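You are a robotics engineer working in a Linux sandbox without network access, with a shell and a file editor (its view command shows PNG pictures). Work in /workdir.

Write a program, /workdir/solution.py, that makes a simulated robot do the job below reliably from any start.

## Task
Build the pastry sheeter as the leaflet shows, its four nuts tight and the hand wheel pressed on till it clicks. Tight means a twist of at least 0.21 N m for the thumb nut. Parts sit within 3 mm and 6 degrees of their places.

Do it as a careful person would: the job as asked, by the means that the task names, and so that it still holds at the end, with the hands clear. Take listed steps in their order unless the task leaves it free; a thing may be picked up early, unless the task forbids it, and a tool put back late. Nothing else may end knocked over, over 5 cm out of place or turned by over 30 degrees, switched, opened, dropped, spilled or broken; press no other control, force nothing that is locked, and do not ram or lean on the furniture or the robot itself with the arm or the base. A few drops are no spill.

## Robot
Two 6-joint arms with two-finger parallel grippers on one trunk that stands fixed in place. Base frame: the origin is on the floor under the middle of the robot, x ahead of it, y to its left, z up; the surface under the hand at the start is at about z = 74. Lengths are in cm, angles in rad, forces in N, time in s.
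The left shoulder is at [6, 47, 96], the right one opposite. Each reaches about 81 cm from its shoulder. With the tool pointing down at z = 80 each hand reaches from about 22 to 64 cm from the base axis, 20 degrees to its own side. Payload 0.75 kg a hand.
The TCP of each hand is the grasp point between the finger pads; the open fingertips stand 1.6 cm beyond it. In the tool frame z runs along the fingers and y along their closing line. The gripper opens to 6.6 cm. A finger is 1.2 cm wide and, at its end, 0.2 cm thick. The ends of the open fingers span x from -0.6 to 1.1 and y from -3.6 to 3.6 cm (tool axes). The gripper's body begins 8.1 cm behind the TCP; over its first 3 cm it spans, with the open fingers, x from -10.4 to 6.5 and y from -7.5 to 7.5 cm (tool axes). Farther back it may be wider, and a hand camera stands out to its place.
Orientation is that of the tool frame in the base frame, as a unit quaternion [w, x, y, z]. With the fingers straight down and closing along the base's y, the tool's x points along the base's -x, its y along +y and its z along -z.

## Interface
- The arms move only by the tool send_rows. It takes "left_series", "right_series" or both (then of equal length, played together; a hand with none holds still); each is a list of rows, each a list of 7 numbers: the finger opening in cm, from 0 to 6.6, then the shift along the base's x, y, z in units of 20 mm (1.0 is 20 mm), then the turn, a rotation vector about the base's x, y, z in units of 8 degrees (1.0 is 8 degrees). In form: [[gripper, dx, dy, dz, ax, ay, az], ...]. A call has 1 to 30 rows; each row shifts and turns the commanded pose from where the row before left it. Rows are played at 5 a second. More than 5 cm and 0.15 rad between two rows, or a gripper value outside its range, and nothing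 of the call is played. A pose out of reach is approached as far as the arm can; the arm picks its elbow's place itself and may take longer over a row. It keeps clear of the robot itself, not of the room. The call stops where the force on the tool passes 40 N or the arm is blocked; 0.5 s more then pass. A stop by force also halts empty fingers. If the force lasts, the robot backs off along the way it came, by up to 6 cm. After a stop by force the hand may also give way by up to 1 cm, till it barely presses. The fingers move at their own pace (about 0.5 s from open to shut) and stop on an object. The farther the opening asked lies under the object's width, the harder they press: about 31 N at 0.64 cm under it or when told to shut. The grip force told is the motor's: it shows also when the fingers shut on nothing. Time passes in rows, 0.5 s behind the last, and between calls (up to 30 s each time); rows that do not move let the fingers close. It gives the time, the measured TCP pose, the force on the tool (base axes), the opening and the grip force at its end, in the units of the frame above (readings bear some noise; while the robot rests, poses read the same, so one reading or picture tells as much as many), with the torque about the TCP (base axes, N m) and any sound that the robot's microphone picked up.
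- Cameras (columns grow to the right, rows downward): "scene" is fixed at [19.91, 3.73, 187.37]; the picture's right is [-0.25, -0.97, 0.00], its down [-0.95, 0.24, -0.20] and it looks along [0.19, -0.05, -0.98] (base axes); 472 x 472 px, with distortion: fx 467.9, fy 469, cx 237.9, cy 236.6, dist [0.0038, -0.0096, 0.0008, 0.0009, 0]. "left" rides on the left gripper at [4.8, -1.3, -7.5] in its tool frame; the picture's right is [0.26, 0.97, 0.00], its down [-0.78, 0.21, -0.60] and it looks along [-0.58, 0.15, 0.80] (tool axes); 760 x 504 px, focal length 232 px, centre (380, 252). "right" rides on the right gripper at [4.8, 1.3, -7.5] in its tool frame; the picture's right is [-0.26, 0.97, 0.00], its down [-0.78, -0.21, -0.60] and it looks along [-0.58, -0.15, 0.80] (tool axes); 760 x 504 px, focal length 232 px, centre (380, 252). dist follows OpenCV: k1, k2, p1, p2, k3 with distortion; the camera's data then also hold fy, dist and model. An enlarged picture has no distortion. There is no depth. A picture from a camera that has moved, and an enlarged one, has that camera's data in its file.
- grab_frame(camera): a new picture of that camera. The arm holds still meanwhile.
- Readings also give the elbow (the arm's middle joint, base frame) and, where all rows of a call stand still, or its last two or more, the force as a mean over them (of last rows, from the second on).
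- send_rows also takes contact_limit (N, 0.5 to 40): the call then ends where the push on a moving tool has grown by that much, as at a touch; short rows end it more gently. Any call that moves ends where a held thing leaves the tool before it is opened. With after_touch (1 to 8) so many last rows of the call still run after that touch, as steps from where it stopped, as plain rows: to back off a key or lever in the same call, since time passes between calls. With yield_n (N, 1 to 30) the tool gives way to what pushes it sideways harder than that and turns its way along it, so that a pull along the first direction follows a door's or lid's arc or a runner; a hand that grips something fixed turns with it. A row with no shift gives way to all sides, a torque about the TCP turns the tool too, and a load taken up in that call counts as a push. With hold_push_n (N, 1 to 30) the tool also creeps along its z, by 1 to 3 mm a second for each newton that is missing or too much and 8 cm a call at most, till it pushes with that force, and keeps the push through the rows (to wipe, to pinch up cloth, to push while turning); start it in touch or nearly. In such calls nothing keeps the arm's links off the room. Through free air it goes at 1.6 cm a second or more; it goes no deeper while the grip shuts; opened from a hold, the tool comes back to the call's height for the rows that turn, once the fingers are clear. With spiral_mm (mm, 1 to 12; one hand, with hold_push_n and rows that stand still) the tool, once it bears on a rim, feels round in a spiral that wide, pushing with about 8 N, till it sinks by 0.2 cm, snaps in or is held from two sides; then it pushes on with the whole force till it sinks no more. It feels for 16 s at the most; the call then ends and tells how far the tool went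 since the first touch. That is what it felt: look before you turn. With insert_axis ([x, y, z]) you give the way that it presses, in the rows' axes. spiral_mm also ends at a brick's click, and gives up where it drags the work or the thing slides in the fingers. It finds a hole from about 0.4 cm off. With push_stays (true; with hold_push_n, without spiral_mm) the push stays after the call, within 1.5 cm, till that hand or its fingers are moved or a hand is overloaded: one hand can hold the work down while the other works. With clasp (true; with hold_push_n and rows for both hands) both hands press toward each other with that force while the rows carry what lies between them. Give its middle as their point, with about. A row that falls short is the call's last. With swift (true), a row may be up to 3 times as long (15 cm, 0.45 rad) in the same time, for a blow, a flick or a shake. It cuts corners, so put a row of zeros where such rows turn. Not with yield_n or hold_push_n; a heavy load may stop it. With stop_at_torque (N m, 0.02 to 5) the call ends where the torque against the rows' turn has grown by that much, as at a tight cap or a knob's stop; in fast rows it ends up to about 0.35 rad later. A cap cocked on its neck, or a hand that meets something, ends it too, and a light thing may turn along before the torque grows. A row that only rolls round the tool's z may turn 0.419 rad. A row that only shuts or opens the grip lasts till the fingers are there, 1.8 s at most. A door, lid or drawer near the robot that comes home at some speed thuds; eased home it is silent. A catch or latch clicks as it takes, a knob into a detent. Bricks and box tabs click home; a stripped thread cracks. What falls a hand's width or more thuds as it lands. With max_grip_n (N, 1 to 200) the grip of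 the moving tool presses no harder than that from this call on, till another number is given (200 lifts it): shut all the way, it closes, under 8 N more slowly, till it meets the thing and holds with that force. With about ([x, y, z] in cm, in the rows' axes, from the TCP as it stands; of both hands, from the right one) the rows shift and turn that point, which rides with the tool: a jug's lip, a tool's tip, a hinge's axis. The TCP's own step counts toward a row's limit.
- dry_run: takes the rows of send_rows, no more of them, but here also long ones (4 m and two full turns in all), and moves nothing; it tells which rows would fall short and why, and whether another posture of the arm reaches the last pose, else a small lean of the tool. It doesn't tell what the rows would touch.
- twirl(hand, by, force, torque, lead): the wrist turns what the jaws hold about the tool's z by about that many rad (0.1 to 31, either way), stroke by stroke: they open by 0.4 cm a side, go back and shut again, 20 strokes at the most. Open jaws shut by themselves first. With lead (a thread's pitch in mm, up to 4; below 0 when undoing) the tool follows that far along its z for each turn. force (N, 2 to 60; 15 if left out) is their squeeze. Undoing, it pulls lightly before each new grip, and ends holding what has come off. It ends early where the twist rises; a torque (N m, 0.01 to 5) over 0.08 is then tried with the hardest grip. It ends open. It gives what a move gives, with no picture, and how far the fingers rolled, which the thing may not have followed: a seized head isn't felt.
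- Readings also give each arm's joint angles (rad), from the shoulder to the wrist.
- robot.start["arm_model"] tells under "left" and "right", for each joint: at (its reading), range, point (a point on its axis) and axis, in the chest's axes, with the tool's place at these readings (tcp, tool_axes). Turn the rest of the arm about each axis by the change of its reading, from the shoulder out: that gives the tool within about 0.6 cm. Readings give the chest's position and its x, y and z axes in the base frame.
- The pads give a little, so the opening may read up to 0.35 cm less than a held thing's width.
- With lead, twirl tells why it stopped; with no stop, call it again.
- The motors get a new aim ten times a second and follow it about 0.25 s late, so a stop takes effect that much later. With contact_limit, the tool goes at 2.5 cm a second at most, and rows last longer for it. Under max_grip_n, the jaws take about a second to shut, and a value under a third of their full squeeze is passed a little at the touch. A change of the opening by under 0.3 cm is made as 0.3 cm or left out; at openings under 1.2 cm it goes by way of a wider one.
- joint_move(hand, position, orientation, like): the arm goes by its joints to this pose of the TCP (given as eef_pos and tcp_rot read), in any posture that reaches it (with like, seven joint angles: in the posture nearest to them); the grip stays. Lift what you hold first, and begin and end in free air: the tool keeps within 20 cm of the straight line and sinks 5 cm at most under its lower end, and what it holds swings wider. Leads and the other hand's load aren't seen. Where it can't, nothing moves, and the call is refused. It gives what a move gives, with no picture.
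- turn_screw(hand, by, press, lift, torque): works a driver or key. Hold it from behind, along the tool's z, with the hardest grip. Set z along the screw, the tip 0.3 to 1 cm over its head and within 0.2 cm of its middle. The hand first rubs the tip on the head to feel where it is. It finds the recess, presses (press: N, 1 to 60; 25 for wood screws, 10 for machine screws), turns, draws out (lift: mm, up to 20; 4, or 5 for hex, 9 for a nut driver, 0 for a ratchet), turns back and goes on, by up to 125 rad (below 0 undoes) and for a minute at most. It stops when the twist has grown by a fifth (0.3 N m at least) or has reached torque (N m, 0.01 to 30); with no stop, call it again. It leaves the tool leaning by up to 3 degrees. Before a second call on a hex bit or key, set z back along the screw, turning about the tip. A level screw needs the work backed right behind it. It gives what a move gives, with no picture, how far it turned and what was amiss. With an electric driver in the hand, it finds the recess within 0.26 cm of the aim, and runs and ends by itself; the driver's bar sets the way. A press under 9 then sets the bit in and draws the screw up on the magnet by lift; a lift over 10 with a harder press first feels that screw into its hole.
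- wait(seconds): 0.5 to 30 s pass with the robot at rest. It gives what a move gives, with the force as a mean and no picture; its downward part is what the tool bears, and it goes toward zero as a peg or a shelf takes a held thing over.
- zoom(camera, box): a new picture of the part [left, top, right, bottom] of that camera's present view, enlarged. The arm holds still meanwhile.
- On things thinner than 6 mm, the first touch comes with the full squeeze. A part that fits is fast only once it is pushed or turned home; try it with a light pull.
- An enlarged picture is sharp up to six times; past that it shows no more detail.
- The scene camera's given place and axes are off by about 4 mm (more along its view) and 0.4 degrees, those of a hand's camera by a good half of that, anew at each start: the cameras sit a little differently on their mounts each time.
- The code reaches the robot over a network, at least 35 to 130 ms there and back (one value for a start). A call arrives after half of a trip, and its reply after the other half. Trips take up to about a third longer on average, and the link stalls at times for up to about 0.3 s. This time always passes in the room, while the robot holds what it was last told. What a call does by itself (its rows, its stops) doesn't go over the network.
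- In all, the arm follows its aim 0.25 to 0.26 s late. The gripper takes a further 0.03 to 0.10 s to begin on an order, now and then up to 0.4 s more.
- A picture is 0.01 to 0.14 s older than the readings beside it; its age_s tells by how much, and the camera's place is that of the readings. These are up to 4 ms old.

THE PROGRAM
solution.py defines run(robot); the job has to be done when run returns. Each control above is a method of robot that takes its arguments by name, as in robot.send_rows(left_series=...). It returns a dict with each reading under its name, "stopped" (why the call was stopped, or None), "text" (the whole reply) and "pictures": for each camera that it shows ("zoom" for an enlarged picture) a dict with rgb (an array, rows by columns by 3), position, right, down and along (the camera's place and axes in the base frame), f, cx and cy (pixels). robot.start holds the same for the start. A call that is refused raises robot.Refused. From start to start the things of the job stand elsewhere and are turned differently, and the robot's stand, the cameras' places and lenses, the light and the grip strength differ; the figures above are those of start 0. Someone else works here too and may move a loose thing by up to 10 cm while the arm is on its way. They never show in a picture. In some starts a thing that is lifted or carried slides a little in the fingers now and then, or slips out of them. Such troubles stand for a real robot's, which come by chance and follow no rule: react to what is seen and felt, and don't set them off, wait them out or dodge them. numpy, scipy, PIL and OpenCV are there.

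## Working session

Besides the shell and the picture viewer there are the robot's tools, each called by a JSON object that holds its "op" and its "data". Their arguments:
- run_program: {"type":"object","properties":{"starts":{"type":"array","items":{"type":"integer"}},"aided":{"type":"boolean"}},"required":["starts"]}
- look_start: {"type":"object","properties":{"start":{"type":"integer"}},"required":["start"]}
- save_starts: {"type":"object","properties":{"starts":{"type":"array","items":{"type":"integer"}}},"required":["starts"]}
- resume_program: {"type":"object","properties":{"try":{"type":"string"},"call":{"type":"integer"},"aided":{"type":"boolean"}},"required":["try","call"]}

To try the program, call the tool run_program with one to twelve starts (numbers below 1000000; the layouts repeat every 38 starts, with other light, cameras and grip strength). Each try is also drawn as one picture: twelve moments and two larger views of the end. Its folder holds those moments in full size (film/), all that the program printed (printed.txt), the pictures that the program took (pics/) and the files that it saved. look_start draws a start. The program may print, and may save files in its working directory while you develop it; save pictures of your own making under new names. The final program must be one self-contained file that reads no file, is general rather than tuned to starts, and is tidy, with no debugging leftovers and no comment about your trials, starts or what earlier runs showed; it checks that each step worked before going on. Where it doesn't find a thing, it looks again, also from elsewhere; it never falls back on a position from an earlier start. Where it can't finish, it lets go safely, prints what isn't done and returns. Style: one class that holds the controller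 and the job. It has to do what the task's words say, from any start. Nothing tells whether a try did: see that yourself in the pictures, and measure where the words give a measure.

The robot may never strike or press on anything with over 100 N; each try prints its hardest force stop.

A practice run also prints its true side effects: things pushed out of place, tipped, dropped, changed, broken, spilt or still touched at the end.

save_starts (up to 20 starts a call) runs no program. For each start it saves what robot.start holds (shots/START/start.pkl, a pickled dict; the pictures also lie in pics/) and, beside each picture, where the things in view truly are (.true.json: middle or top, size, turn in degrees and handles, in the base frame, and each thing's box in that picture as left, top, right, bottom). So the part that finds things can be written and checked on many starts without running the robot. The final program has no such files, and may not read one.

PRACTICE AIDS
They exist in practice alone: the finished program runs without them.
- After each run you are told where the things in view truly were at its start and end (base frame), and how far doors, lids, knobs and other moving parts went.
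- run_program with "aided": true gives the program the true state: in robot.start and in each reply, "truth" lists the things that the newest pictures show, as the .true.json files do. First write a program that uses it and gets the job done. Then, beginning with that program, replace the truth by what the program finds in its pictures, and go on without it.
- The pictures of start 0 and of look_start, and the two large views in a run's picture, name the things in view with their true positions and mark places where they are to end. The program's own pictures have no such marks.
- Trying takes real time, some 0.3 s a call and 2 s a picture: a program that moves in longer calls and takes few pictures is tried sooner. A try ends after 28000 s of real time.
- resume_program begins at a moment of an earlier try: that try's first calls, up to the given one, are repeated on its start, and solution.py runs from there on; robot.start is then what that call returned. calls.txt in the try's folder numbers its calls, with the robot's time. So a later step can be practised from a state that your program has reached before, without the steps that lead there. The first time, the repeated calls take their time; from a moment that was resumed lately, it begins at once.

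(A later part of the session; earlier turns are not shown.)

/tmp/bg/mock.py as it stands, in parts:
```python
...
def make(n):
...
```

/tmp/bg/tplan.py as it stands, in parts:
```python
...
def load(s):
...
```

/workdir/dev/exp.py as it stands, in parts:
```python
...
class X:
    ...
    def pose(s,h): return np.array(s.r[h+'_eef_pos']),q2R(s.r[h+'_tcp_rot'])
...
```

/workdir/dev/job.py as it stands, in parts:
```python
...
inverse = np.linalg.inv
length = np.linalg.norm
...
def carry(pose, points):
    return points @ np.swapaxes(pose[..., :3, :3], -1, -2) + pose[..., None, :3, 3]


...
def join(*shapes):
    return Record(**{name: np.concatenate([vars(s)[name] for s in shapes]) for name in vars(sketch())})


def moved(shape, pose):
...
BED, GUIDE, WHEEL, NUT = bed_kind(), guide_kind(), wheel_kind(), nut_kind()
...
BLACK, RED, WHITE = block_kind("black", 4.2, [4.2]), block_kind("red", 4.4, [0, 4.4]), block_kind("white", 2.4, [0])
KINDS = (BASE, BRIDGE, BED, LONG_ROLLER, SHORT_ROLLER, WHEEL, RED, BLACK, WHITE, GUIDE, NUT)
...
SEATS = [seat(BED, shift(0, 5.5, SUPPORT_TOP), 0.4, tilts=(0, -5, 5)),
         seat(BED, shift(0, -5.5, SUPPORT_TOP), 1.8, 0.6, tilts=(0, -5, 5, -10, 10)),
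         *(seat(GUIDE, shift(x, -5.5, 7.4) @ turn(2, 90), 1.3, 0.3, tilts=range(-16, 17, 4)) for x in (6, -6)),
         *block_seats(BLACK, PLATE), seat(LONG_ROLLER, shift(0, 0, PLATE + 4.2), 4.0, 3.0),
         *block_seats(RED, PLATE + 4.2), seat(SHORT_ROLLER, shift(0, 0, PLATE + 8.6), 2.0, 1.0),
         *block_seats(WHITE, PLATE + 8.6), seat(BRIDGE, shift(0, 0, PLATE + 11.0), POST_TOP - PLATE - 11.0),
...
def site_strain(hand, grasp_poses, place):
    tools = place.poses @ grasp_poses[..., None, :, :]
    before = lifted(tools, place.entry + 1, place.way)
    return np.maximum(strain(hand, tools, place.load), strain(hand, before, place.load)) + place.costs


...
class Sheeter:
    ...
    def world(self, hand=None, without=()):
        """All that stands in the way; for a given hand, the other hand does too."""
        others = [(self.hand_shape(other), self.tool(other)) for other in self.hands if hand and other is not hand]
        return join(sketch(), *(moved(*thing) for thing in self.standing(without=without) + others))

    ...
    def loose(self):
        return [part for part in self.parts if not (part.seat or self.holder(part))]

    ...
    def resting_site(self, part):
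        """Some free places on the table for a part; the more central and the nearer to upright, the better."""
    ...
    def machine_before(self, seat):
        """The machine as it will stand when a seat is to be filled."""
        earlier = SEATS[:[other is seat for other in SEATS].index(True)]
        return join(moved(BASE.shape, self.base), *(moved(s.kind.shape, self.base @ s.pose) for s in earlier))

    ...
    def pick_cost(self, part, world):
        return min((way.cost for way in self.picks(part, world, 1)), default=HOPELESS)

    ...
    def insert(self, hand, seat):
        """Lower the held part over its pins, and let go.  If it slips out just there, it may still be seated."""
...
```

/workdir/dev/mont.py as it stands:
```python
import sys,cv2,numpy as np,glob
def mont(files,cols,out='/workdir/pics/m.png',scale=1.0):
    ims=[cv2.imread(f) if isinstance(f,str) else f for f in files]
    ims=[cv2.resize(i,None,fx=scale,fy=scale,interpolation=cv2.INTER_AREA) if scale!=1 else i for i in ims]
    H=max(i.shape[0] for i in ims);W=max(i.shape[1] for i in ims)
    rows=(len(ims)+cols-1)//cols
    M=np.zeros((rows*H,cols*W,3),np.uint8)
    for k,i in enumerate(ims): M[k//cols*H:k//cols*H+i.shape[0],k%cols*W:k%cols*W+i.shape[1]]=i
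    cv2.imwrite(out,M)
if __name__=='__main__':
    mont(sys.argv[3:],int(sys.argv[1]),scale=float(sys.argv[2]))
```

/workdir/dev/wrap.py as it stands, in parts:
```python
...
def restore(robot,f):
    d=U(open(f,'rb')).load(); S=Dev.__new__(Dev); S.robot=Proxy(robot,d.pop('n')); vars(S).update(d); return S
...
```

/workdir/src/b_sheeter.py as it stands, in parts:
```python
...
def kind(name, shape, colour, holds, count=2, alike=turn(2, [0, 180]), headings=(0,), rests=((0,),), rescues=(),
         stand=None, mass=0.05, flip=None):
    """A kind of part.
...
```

```bash
cd /workdir; for s in 4 1 16 10; do ls -l --time-style=+%H:%M runs/038_start$s/{log.txt,film.png,calls.txt,printed.txt} | awk '{printf "%s %s  ", $6,$7}'; echo; done; ps aux --sort=-%cpu | head -5 | cut -c1-150; tail -5 runs/038_start16/calls.txt | cut -c1-200; cat runs/038_start16/printed.txt | tail -20 | cut -c1-200; awk '$1+0>=262' runs/038_start16/log.txt | grep -v RECOVER | cut -c1-140 | head -40; tail -3 runs/038_start16/log.txt | cut -c1-200
```

```text
00:00 runs/038_start4/calls.txt  00:00 runs/038_start4/film.png  11:51 runs/038_start4/log.txt  11:29 runs/038_start4/printed.txt  
00:00 runs/038_start1/calls.txt  00:00 runs/038_start1/film.png  13:03 runs/038_start1/log.txt  11:29 runs/038_start1/printed.txt  
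00:00 runs/038_start16/calls.txt  00:00 runs/038_start16/film.png  11:42 runs/038_start16/log.txt  11:29 runs/038_start16/printed.txt  
00:00 runs/038_start10/calls.txt  00:00 runs/038_start10/film.png  13:04 runs/038_start10/log.txt  11:29 runs/038_start10/printed.txt  
USER       PID %CPU %MEM    VSZ   RSS TTY      STAT START   TIME COMMAND
root         1  0.2  0.3  65324 13412 ?        S<Ll 07:02   1:47 /process_api --firecracker-init --addr 0.0.0.0:2024 --max-ws-buffer-size 32768 --bloc
root        51  0.0  0.0      0     0 ?        S    07:02   0:07 [kswapd0]
root        15  0.0  0.0      0     0 ?        I    07:02   0:02 [rcu_preempt]
309 470.0 s joint_move
310 472.8 s send_rows
311 472.8 s zoom
312 485.4 s send_rows
313 485.4 s zoom
    262 settle 2 mm[0.7 0.5 0.9] deg[-0.2 -0.  -0.1]
    263 slide [-0.2 -0.1  0.3] F[3. 6. 6.] d57.2
    264 slide [-0.3 -0.2  0.8] F[4. 5. 5.] d57.0
    265 slide [-0.5 -0.7  0.8] F[3. 5. 6.] d56.8
    266 slide [-0.3  0.   0.4] F[4. 4. 6.] d56.4
    267 slide [-0.3  0.1  0. ] F[3. 4. 4.] d56.0
    268 slide [ 0.2 -0.1  1.4] F[5. 5. 5.] d55.8
    271 check_seated black blo sc 0.60 n 100 mm[-3.5  0.7  4.1] deg[-0.5  1.8 -0.2]
271 m9 plan black block 4s cost 25.8 left -1.6/+31~ via [39. -7. 74.] table
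    275 sight black blo sc 0.67 n 130 mm[ 3.3  0.4 -5.2] deg[ 0.8 -1.7  0.1]
    276 slide [-0.  -0.9  1.2] F[ 3. -2.  5.] d53.7
    277 sight black blo sc 0.78 n 50 mm[ 0.8 -0.1 -0.3] deg[-0.1 -0.4  0.5]
    278 settle 1 mm[ 0.2  0.7 -0.3] deg[-0.1  0.1  0.2]
    279 slide [-0.5  0.3 -1.4] F[-6.  9.  4.] d53.6
    282 settle 3 mm[0.8 0.3 1. ] deg[-0.1  0.2 -0.6]
    283 shut 3.96
    295 slide [-1.4  1.6 -7.1] F[  2. -11. -13.] d57.0
307 m11 survey 
    311 MAKE_OUT black blo r9 sc 0.50 n 154 at [45.8 -4.7 79.2] up 90/178 11s
    313 MAKE_OUT black blo r9 sc 0.61 n 132 at [46.2  2.4 81.7] up 121/49 11s
313 m12 plan black block 2s None
    311 MAKE_OUT black blo r9 sc 0.50 n 154 at [45.8 -4.7 79.2] up 90/178 11s
    313 MAKE_OUT black blo r9 sc 0.61 n 132 at [46.2  2.4 81.7] up 121/49 11s
313 m12 plan black block 2s None
```

```bash
cd /workdir && dmesg 2>/dev/null | grep -i 'oom\|killed' | tail -4 | cut -c1-220; free -m; df -h /workdir /tmp | cat; du -sh runs /tmp; ls runs/038_start16/state* | tail -3; cd dev; python3 mont.py 2 0.8 ../runs/038_start16/ov/{0271_check_seated,0275_sight,0313_make_out}.jpg
```

```text
               total        used        free      shared  buff/cache   available
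Mem:            3984         276        3797          13          68        3708
Swap:              0           0           0
Filesystem      Size  Used Avail Use% Mounted on
/dev/vda        252G  4.5G   77G   6% /
/dev/vda        252G  4.5G   77G   6% /
3.0G	runs
6.0M	/tmp
runs/038_start16/state_0239_s4.pkl
runs/038_start16/state_0309_rec.pkl
runs/038_start16/state_0309_s4.pkldu: cannot read directory '/tmp/bash_tool_89c0cd58-1826-4d5a-89a7-3f6f137e8f96': Permission denied
du: cannot read directory '/tmp/line_io_timeout_responses/own': Permission denied
```

View /workdir/pics/m.png

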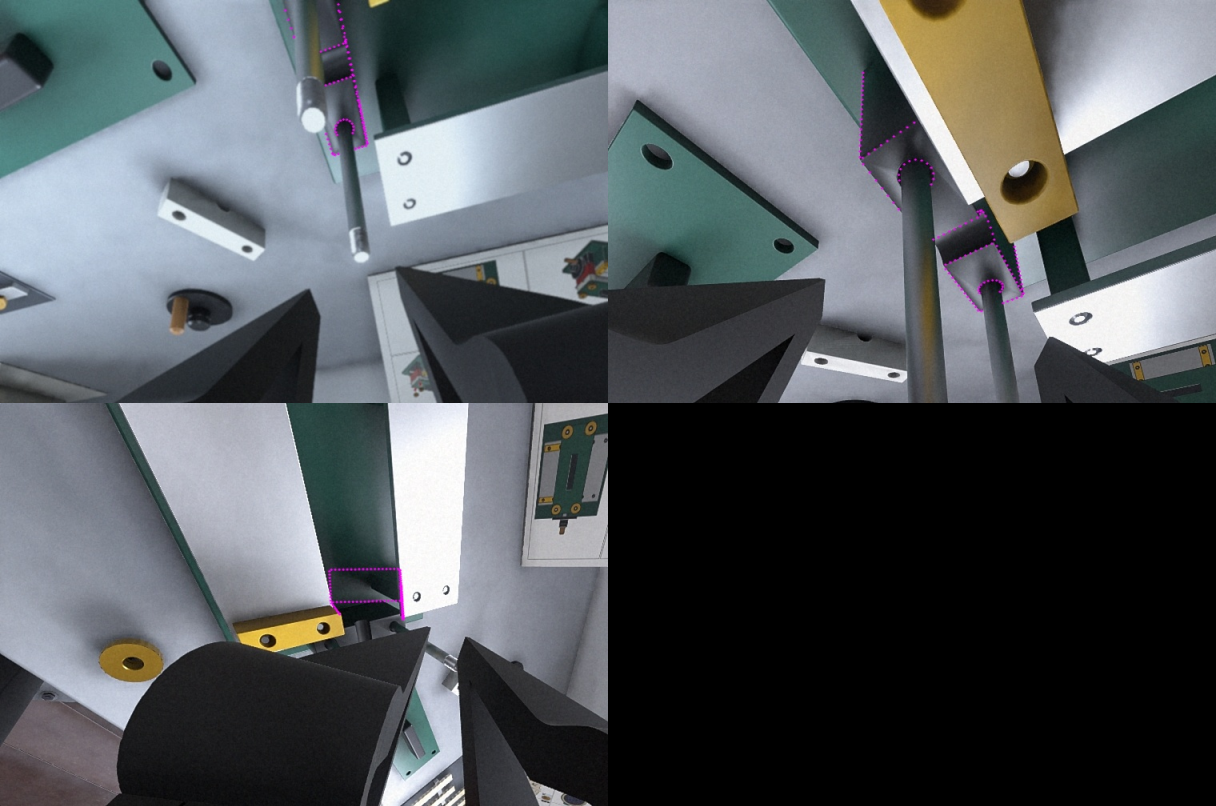

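```bash
cd /workdir && stat -c '%z %n' runs/038_start{4,1,16,10}/film.png; export OMP_NUM_THREADS=1 OPENBLAS_NUM_THREADS=1; cat > /tmp/x.py <<'E'
import sys,resource; sys.path.insert(0,'/workdir/dev')
from wrap import *
class R: start=None; Refused=Exception
S=restore(R,'/workdir/runs/038_start16/state_0309_s4.pkl')
p=[p for p in S.loose() if p.kind is BLACK][0]; p.stray=True
g=S.resting_site(p); print(len(BLACK.grasps)+len(BLACK.rescues),len(g.poses),resource.getrusage(0).ru_maxrss//1024,'MB')
t=time.time(); site_strain(S.hands[0],np.array([x.pose for x in (BLACK.grasps+BLACK.rescues)[::8]]),g); print('an eighth:',resource.getrusage(0).ru_maxrss//1024,'MB',time.time()-t)
print([(k.name,len(k.grasps),len(k.rescues)) for k in KINDS])
E
python3 /tmp/x.py; awk '$1+0>=96 && $1+0<=141' runs/038_start4/log.txt | cut -c1-130; grep -h check_seated runs/03[678]*/log.txt | awk '{print $3}' | sort | uniq -c | tr '\n' ' '
```

```text
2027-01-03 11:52:01.943982756 +0000 runs/038_start4/film.png
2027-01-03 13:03:43.208164176 +0000 runs/038_start1/film.png
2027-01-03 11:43:10.935960359 +0000 runs/038_start16/film.png
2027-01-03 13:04:44.932166780 +0000 runs/038_start10/film.png
4908 600 278 MB
an eighth: 530 MB 1.1090736389160156
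[('base', 0, 0), ('bridge plate', 110, 0), ('dough bed', 664, 0), ('long-axle roller', 110, 0), ('short-axle roller', 110, 0), ('hand wheel', 108, 60), ('red block', 2322, 2586), ('black block', 2322, 2586), ('white block', 2298, 2562), ('dough guide', 2804, 992), ('thumb nut', 21, 65)]
    97 check_seated dough bed sc 0.81 n 208 mm[-0.7  0.2 -0.3] deg[-0.  -0.1 -0.7]
97 m5 plan dough bed 1s cost 42.7 left +6.0/+41~ via [ 30. -10.  86.] +0.0/-20
    101 sight dough bed sc 0.79 n 240 mm[-2.7  3.1 -2.7] deg[ 0.1  0.1 -0.3]
    102 slide [-0.2 -0.9 -6.1] F[-8.  4.  6.] d57.3
    103 sight dough bed sc 0.71 n 279 mm[-0.5 -0.2 -0.1] deg[-0.  0.  0.]
    106 settle 3 mm[-1.3  0.2  0.4] deg[0.2 0.2 0.1]
    107 slide [ 0.2 -0.4 -1. ] F[-12.   5.   6.] d57.5
    109 settle 2 mm[1.4 0.  0.5] deg[ 0.   0.3 -0.1]
    110 shut 5.81
    111 slide [-0.1  0.5 -1. ] F[ 31.  -9. -11.] d57.4
    112 feel dough bed sc 0.32 n 219 mm[-3.   2.1  8.1] deg[-0.6  1.2 -0. ]
    113 feel dough bed sc 0.30 n 219 mm[-2.6  2.1  8. ] deg[-0.8  1.2 -0. ]
113 m5 plan dough bed 1s cost 6.4 left +6.4/+39~ via [ 30. -10.  86.] +0.0/-20
    117 feel dough bed sc 0.26 n 201 mm[ -1.  -13.1   7.3] deg[-4.9 -0.4 10.3]
    118 feel dough bed sc 0.42 n 190 mm[-0.6 -7.2 19.5] deg[-6.  -2.5 13.1]
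    122 sight dough bed sc 0.24 n 201 mm[ 6.6 10.7 -1.6] deg[ 2.6 -1.8  0.1]
122 m6 RECOVER [5.62, 6.43]
    123 slide [3.  2.8 8.6] F[  0.   2. -10.] d36.8
    124 slide [ 1.5 -1.  -1.7] F[  0.  -0. -10.] d49.7
    125 feel dough bed sc 0.38 n 192 mm[ 4.4 -1.6  6.6] deg[2.4 0.9 1.5]
    126 feel dough bed sc 0.39 n 188 mm[ 4.7  2.3 -6.5] deg[-2.4 -0.9 -3. ]
137 m6 survey 
139 m6 plan dough bed 1s cost 6.6 left +5.9/+43~ via [ 30. -10.  86.] +0.0/-20
140 m6 RECOVER [0.0, 6.43]
     15 black       6 bridge      38 dough       6 long-axle      13 red       6 short-axl      24 thumb      13 white 
```

```bash
cd /workdir/dev; python3 mont.py 3 0.6 ../runs/038_start4/ov/{0103_sight,0112_feel,0118_feel,0122_sight,0126_feel,0161_make_out}.jpg; grep -h check_seated ../runs/03[678]*/log.txt | sed 's/  */ /g; s/\[ /[/g' | awk '{k=$3 $4; s[k]=s[k] " " $6 "/" $11} END{for(k in s) print k, s[k]}' | tr -d ']' | sed 's/ 0\./ ./g'; grep -h 'feel dough bed\|sight dough bed' ../runs/038_start{1,4}/log.txt | head -32 | awk '{printf "%s %s %s | ", $1,substr($2,1,1),$6}'
```

```text
bridgepl  .69/0.1 .64/1.1 .70/-0.1 .68/-0.1 .65/-0.5 .67/-0.3
redblock  .77/1.2 .67/1.4 .70/2.2 .64/0.5 .82/0.6 .60/1.5 .64/1.3 .37/3.4 .66/0.9 .77/0.2 .65/0. .77/2. .71/-0.2
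doughbed  .84/-0.8 .78/-0.1 .84/-0.4 .81/-0.1 .85/0.7 .80/-0.6 .79/-0.7 .88/-0.8 .81/-0.5 .83/0.2 .77/-0.4 .90/4. .78/-0.8 .74/-0.9 .89/0. .82/-0.2 .89/1.7 .83/-0.8 .81/-0.8 .73/-1.1 .81/-0.3
short-axlsc  n/ n/deg[0. n/deg[0. n/deg[0. n/deg[0. n/deg[0.
thumbnut  .67/0.5 .28/-5. .66/-0.5 .61/-0.6 .63/-1. .68/0.2 .58/-0.2 .59/1.1 .19/2.8 .57/0.2 .61/0.8 .42/3. .54/2.1 .60/1.2 .66/-0.1 .61/-0.2 .63/0.1 .72/0.1 .67/1.9 .68/0.9 .72/1.6 .79/1.2 .62/1. .63/1.1
blackblo  .63/-0.5 .53/-1.6 .55/-1.3 .53/-0.8 .69/0.2 .75/0.1 .45/-1.7 .60/-0.2 .43/2.4 .50/-1.3 .62/1.5 .60/1.4 .68/-1.1 .55/-2.4 .60/4.1
whiteblo  .87/-0.1 .66/0. .87/0.6 .76/0.8 .81/0.1 .74/1.2 .78/2.6 .70/1.4 .75/-0.6 .85/-0.1 .89/1. .84/0.6 .77/-0.2
long-axlesc  n/deg[-0. n/deg[0. n/deg[-0. n/deg[-0. n/ n/deg[0.
doughgui  .76/0.6 .74/-0.7 .80/0.1 .78/0.5 .77/-0.9 .84/-0.8 .84/0.7 .80/-0.3 .71/3.7 .69/0.8 .44/-3. .80/1.8 .82/0.1 .81/0.2 .83/-1. .78/-1. .76/-1.4
82 s 0.86 | 84 s 0.84 | 91 f 0.75 | 95 f 0.81 | 98 s 0.76 | 100 s 0.78 | 111 f 0.78 | 117 f 0.81 | 122 f 0.81 | 129 s 0.80 | 131 s 0.78 | 140 f 0.72 | 145 f 0.79 | 57 s 0.87 | 59 s 0.81 | 66 f 0.77 | 70 f 0.76 | 72 s 0.72 | 74 s 0.70 | 82 f 0.68 | 89 f 0.71 | 94 f 0.69 | 101 s 0.79 | 103 s 0.71 | 112 f 0.32 | 113 f 0.30 | 117 f 0.26 | 118 f 0.42 | 122 s 0.24 | 125 f 0.38 | 126 f 0.39 | 172 s 0.46 | 
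```

View /workdir/pics/m.png

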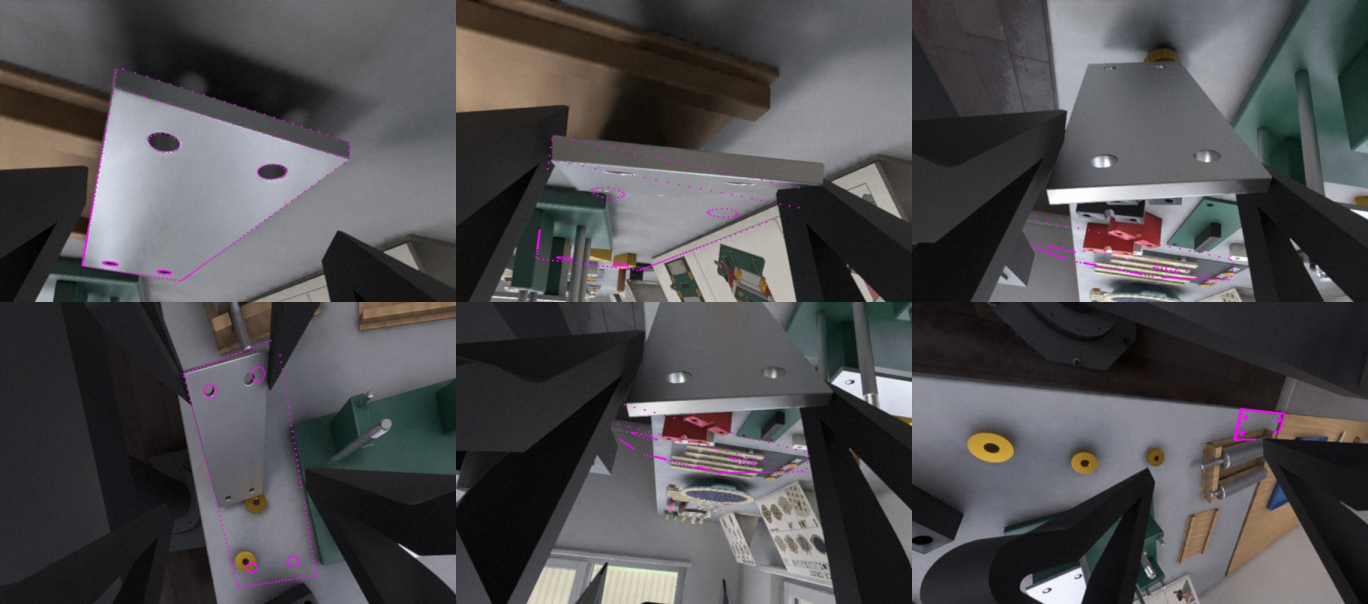

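```bash
cd /workdir; for s in 1 10; do grep -B3 -A0 'slide' runs/038_start$s/log.txt | grep SCREW | cut -c5-150; grep ' m[0-9]* plan \(thumb\|hand\)' runs/038_start$s/log.txt | awk '{printf "%s %s | ",$1,$2}'; echo; done; awk '$1+0>=1362' runs/038_start1/log.txt | cut -c1-120
```

```text
692 SCREW r lean 0 arc 5.8 left 0.7 -> 3.3 peak 0.39 w2.62 | 9 12 0 2 3 7 10 35 44
826 SCREW r lean 0 arc 5.8 left 0.8 -> 3.2 peak 0.37 w2.62 | 1 6 8 9 9 10 17 45
1152 SCREW r lean 30 arc 2.0 left 0.3 -> 1.6 peak 0.26 w2.58 | 8 34 31 20 14 -2 22 50 18 10 -0 14 26 26 25 14
1342 SCREW r lean 10 arc 2.5 left 1.2 -> 1.9 peak 0.36 w2.68 | -0 29 22 10 13 28 31 31 21 9 19 46 31
54 m3 | 70 m3 | 552 m22 | 565 m22 | 695 m38 | 708 m39 | 829 m48 | 842 m49 | 1155 m75 | 1168 m75 | 1345 m90 | 1358 m90 | 
819 SCREW r lean 10 arc 2.9 left 1.3 -> 0.7 peak 0.31 w2.63 | 17 30 27 12 15 27 39
939 SCREW r lean 0 arc 5.8 left 1.9 -> 3.6 peak 0.40 w2.62 | 10 2 7 6 3 5 7 11 46
1254 SCREW l lean 30 arc 1.8 left 0.1 -> 1.8 peak 0.28 w2.68 | 17 4 -4 30 30 20 11 -3 15 45 33 20 10 16 51 42 27 19
1449 SCREW l lean 20 arc 2.6 left 0.1 -> 0.1 peak 0.30 w2.64 | 39
637 m25 | 664 m26 | 675 m26 | 822 m43 | 834 m43 | 942 m52 | 956 m52 | 980 m54 | 1257 m76 | 1269 m76 | 1452 m92 | 1466 m92 | 
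    1362 sight_base base sc 0.51 n 135 mm[-0.4 -0.3 -0.5] deg[ 0.  0. -0.]
    1363 feel hand whee sc 0.50 n 199 mm[-0.3 -0.2 -0.5] deg[ 0.1  1.1 -3.7]
    1364 slide [ 0.8  1.4 -2.4] F[ 14.   0. -10.] d40.4
    1365 sight_base base sc 0.55 n 140 mm[-0.5 -0.2 -0.5] deg[ 0.  0. -0.]
    1366 feel hand whee sc 0.50 n 199 mm[-0.2  0.2 -0.2] deg[-0.1  0.3 -0.6]
    1367 slide [0.2 0.6 0.2] F[ 11.   2. -10.] d40.3
    1368 settle 1 mm[-0.5 -0.1 -1.2] deg[-0.2 -0.1  0.2]
    1369 slide [ 1.3 -1.4  1.3] F[-13.  -4.   6.] d40.4
    1370 SEEK [5.8 1.7 7.4] [-1.4  0.1  0.2]
    1371 SEEK [-9.4  3.6 -6.6] [ 1.   1.2 -1.9]
    1372 SEEK [ 2.  16.  -2.3] [-0.1 -1.6  1.9]
    1373 slide [-0.6  0.7  0.7] F[  7.   4. -14.] d40.4
    1374 feel hand whee sc 0.50 n 193 mm[-0.6 -0.4  1.1] deg[ 0.2  1.3 -4.9]
1378 m93 DONE cpu 155
```

```bash
cd /workdir; f(){ awk -v a=$2 -v b=$3 '$1+0>=a && $1+0<=b' runs/038_start$1/log.txt | grep SCREW | sed 's/ *\([0-9]*\) SCREW.*left/\1/; s/peak //' | cut -c1-110; echo; }; f 1 860 1152 | awk 'NR%3==0||NR>17'; f 1 1270 1342; f 10 770 819; f 10 1150 1254; f 10 1380 1449; awk '$1+0>=1040 && $1+0<=1075' runs/038_start1/calls.txt | awk '{printf "%s %s | ",$2,substr($4,1,4)}'
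```

```text
877 7.2 -> 2.0 0.00 w2.62 | -7 7
901 5.9 -> 2.0 0.00 w2.64 | -10 2
919 4.7 -> 2.0 0.00 w2.62 | -5 6
940 3.5 -> 2.0 0.00 w2.68 | -13 -5 -9 -6 2
967 2.4 -> 2.0 0.00 w2.62 | -12 -12 -13 -8 9
997 1.0 -> 2.0 0.00 w2.62 | -2 -10 -17 5 11
1008 0.7 -> 1.8 0.12 w2.60 | 1 -1 13 28 28 2
1020 0.4 -> 0.8 0.18 w2.60 | 26 23 3 9 20 37 30 17
1032 0.0 -> 0.8 0.25 w2.60 | 37 25 3 0 22 26 24 12
1049 0.1 -> 1.9 0.21 w2.60 | 33 23 17 -3 17 32 26 11 4 7 7 30 7
1067 0.7 -> 1.4 0.19 w2.60 | 36 29 14 8 10 29 37 16 -4 1 16 37 21 8
1084 0.3 -> 1.5 0.24 w2.56 | 41 29 21 7 1 21 31 27 10 2 13 16
1102 0.4 -> 1.5 0.21 w2.58 | 32 35 26 15 -5 14 31 25 12 2 7 12
1116 0.6 -> 1.5 0.19 w2.60 | 10 32 29 38 -9 5 30 31 10
1132 0.7 -> 1.1 0.23 w2.56 | 13 36 28 15 10 1 18 33 30 33 32
1152 0.3 -> 1.6 0.26 w2.58 | 8 34 31 20 14 -2 22 50 18 10 -0 14 26 26 25 14

1275 3.6 -> 2.5 0.04 w2.64 | 0 1 3 -3 2 11 3
1287 2.9 -> 2.5 0.03 w2.68 | 6 6 -5 -3 5 -0 4
1300 2.5 -> 2.5 0.00 w2.70 | 0 -5 4 2 5 1 2
1311 2.3 -> 2.5 0.04 w2.64 | 1 8 2 -0 5 8 1
1325 1.5 -> 2.5 0.03 w2.60 | -1 7 6 5 -0 4 7
1342 1.2 -> 1.9 0.36 w2.68 | -0 29 22 10 13 28 31 31 21 9 19 46 31

771 3.5 -> 2.9 0.07 w2.68 | 0 -3 -1 -3 2 -0 6 12
783 2.8 -> 2.9 0.06 w2.63 | 3 3 -1 -2 -2 2 4 10
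795 2.4 -> 2.9 0.03 w2.68 | 1 1 -1 -3 0 1 3 5
808 1.7 -> 2.9 0.12 w2.62 | 4 2 -1 1 -0 7 11 17
819 1.3 -> 0.7 0.31 w2.63 | 17 30 27 12 15 27 39

1150 0.9 -> 1.8 0.00 w2.69 | -17 -19 1 -6 -3
1160 0.5 -> 1.8 0.00 w2.63 | -20 -25 -13 2 4
1171 0.3 -> 1.8 0.11 w2.63 | -20 -6 3 19 37 46
1193 0.0 -> 1.8 0.28 w2.64 | 1 26 39 28 22 5 -1 23 41 29 16 8 17 44 36 26 14 6
1212 0.0 -> 1.8 0.21 w2.65 | 10 25 15 -1 5 36 33 16 13 -1 31 37 36 24 8
1232 0.0 -> 1.8 0.27 w2.67 | 14 1 16 7 -0 34 31 26 13 11 29 52 37 26 18
1254 0.1 -> 1.8 0.28 w2.68 | 17 4 -4 30 30 20 11 -3 15 45 33 20 10 16 51 42 27 19

1390 2.5 -> 2.6 0.02 w2.62 | -3 -15 -12 -0 -5 -1 6
1403 1.7 -> 2.6 0.00 w2.62 | -11 -15 -11 -4 4 4 -1
1416 1.3 -> 2.6 0.00 w2.62 | -14 -7 -14 -5 -5 -1 3
1427 0.7 -> 2.6 0.00 w2.63 | -12 -10 -10 -5 -3 5 1
1444 0.2 -> 2.4 0.27 w2.61 | -11 -13 -15 36 38 22 10 10 26 41 30 19
1449 0.1 -> 0.1 0.30 w2.64 | 39

1822.6 send | 1823.6 send | 1824.6 send | 1825.6 send | 1826.6 send | 1827.6 send | 1828.6 send | 1830.2 send | 1832.0 send | 1833.2 send | 1835.3 send | 1835.3 zoom | 1841.0 send | 1842.2 send | 1843.6 send | 1844.8 send | 1846.0 send | 1847.0 send | 1848.0 send | 1849.0 send | 1850.0 send | 1851.0 send | 1852.0 send | 1853.0 send | 1854.0 send | 1855.2 send | 1856.2 send | 1857.2 send | 1859.2 send | 1859.3 zoom | 1863.6 send | 1864.6 send | 1865.8 send | 1867.2 send | 1868.4 send | 1869.6 send | 
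```

```bash
cd /workdir/dev; export OMP_NUM_THREADS=1 OPENBLAS_NUM_THREADS=1; cat > scores.py <<'E'
import re,glob,collections,sys,numpy as np
D=collections.defaultdict(list)
for f in glob.glob('/workdir/runs/%s*/log.txt'%sys.argv[1]):
    if f.split('/')[3] in('037_start15','037_start17','038_start4'): continue
    for l in open(f):
        m=re.match(r' +(\d+) (sight|feel|check_seated) (.*) sc ([\d.]+) n (\d+)',l)
        if m: D[m[3],m[2]].append(float(m[4]))
for k in sorted({k for k,_ in D}):
    print('%-10s'%k,' | '.join('%s n%d %s med %.0f'%(w[0],len(D[k,w]),' '.join('%.0f'%(100*x) for x in sorted(D[k,w])[:5]),100*np.median(D[k,w] or [0])) for w in('sight','feel','check_seated')))
E
python3 scores.py '03[678]'; cat > /tmp/x.py <<'E'
import sys; sys.path.insert(0,'/workdir/dev')
from mock import *
np.set_printoptions(precision=1,suppress=True,linewidth=200)
for n,k,xy in((111,WHEEL,(59,-13)),(215,WHEEL,(65,-24)),(116,NUT,(60,11)),(206,NUT,(54,-4)),(218,NUT,(54,-5))):
    S=make(n); p=min((p for p in S.parts if p.kind is k),key=lambda p:length(p.pose[:2,3]-xy)); seat=[s for s in SEATS if s.kind is k][-1]
    print(n,p.pose[:2,3],'yaw %.0f'%np.degrees(np.arctan2(*p.pose[1::-1,0])),'local',carry(inverse(S.base),p.pose[None,:3,3])[0,:2],'cost now %.0f later %.0f alone %.0f'%(S.pick_cost(p,S.world()),S.pick_cost(p,S.machine_before(seat)),S.pick_cost(p,moved(k.shape,p.pose))))
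d=[]
for n in range(20):
    S=load(n)
    for p in S.parts:
        c=carry(inverse(S.base)@p.pose,p.kind.shape.corners)[:,:2]; d.append((length(np.maximum(np.abs(c)-(10.95,8.95),0),axis=1).min(),p.kind.name[:7]))
print([(round(a,1),b) for a,b in sorted(d)[:14]])
E
python3 /tmp/x.py | sed 's/np.float64//g'
```

```text
black blo  s n53 51 52 54 54 60 med 67 | f n51 47 53 54 56 57 med 65 | c n15 43 45 50 53 53 med 60
bridge pl  s n16 61 64 64 65 65 med 66 | f n15 54 57 57 58 60 med 64 | c n6 64 65 67 68 69 med 68
dough bed  s n54 37 39 42 43 70 med 77 | f n52 60 62 63 63 64 med 74 | c n18 73 74 78 78 79 med 82
dough gui  s n49 5 60 64 66 69 med 76 | f n49 49 54 59 62 64 med 72 | c n14 74 76 76 77 78 med 80
hand whee  s n14 48 51 56 57 59 med 61 | f n23 41 41 42 42 44 med 51 | c n0  med 0
long-axle  s n21 44 45 50 51 53 med 58 | f n20 57 59 59 59 60 med 64 | c n6 58 67 67 70 73 med 68
red block  s n41 33 61 64 65 65 med 74 | f n44 62 63 65 65 65 med 72 | c n13 37 60 64 64 65 med 67
short-axl  s n14 48 48 55 55 56 med 58 | f n13 52 54 56 59 61 med 63 | c n6 64 65 66 67 68 med 66
thumb nut  s n60 52 54 54 55 56 med 67 | f n70 50 52 54 54 54 med 68 | c n24 19 28 42 54 57 med 62
white blo  s n40 44 68 71 71 72 med 81 | f n42 54 58 58 64 66 med 74 | c n13 66 70 74 75 76 med 78
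111 [ 58.6 -13.2] yaw 150 local [15.2 12. ] cost now 65 later 1 alone 9
215 [ 65.  -24.4] yaw 116 local [25.1 17.6] cost now 65 later 1 alone 65
116 [60.2 10.8] yaw 116 local [-3.3 13.2] cost now 65 later 65 alone 4
206 [53.8 -3.6] yaw -149 local [ 6.1 11.8] cost now 65 later 65 alone 4
218 [53.8 -5.2] yaw -57 local [ 8.3 11.6] cost now 65 later 65 alone 3
[((1.6), 'bridge '), ((1.7), 'dough g'), ((1.8), 'dough g'), ((2.0), 'red blo'), ((2.1), 'dough b'), ((2.1), 'dough g'), ((2.1), 'white b'), ((2.3), 'black b'), ((2.3), 'red blo'), ((2.4), 'thumb n'), ((2.4), 'thumb n'), ((2.5), 'thumb n'), ((2.6), 'long-ax'), ((2.7), 'thumb n')]
```

{"op": "save_starts", "data": {"starts": [20,21,22,23,24,25,26,27,28,29,30,31,32,33,34,35,36,37]}}

```text
shots/20: start.pkl, pics/000_scene.true.json, pics/000_right.true.json, pics/000_left.true.json
shots/21: start.pkl, pics/000_scene.true.json, pics/000_right.true.json, pics/000_left.true.json
shots/22: start.pkl, pics/000_scene.true.json, pics/000_right.true.json, pics/000_left.true.json
shots/23: start.pkl, pics/000_scene.true.json, pics/000_right.true.json, pics/000_left.true.json
shots/24: start.pkl, pics/000_scene.true.json, pics/000_right.true.json, pics/000_left.true.json
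shots/25: start.pkl, pics/000_scene.true.json, pics/000_right.true.json, pics/000_left.true.json
shots/26: start.pkl, pics/000_scene.true.json, pics/000_right.true.json, pics/000_left.true.json
shots/27: start.pkl, pics/000_scene.true.json, pics/000_right.true.json, pics/000_left.true.json
shots/28: start.pkl, pics/000_scene.true.json, pics/000_right.true.json, pics/000_left.true.json
shots/29: start.pkl, pics/000_scene.true.json, pics/000_right.true.json, pics/000_left.true.json
shots/30: start.pkl, pics/000_scene.true.json, pics/000_right.true.json, pics/000_left.true.json
shots/31: start.pkl, pics/000_scene.true.json, pics/000_right.true.json, pics/000_left.true.json
shots/32: start.pkl, pics/000_scene.true.json, pics/000_right.true.json, pics/000_left.true.json
shots/33: start.pkl, pics/000_scene.true.json, pics/000_right.true.json, pics/000_left.true.json
shots/34: start.pkl, pics/000_scene.true.json, pics/000_right.true.json, pics/000_left.true.json
shots/35: start.pkl, pics/000_scene.true.json, pics/000_right.true.json, pics/000_left.true.json
shots/36: start.pkl, pics/000_scene.true.json, pics/000_right.true.json, pics/000_left.true.json
shots/37: start.pkl, pics/000_scene.true.json, pics/000_right.true.json, pics/000_left.true.json
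```

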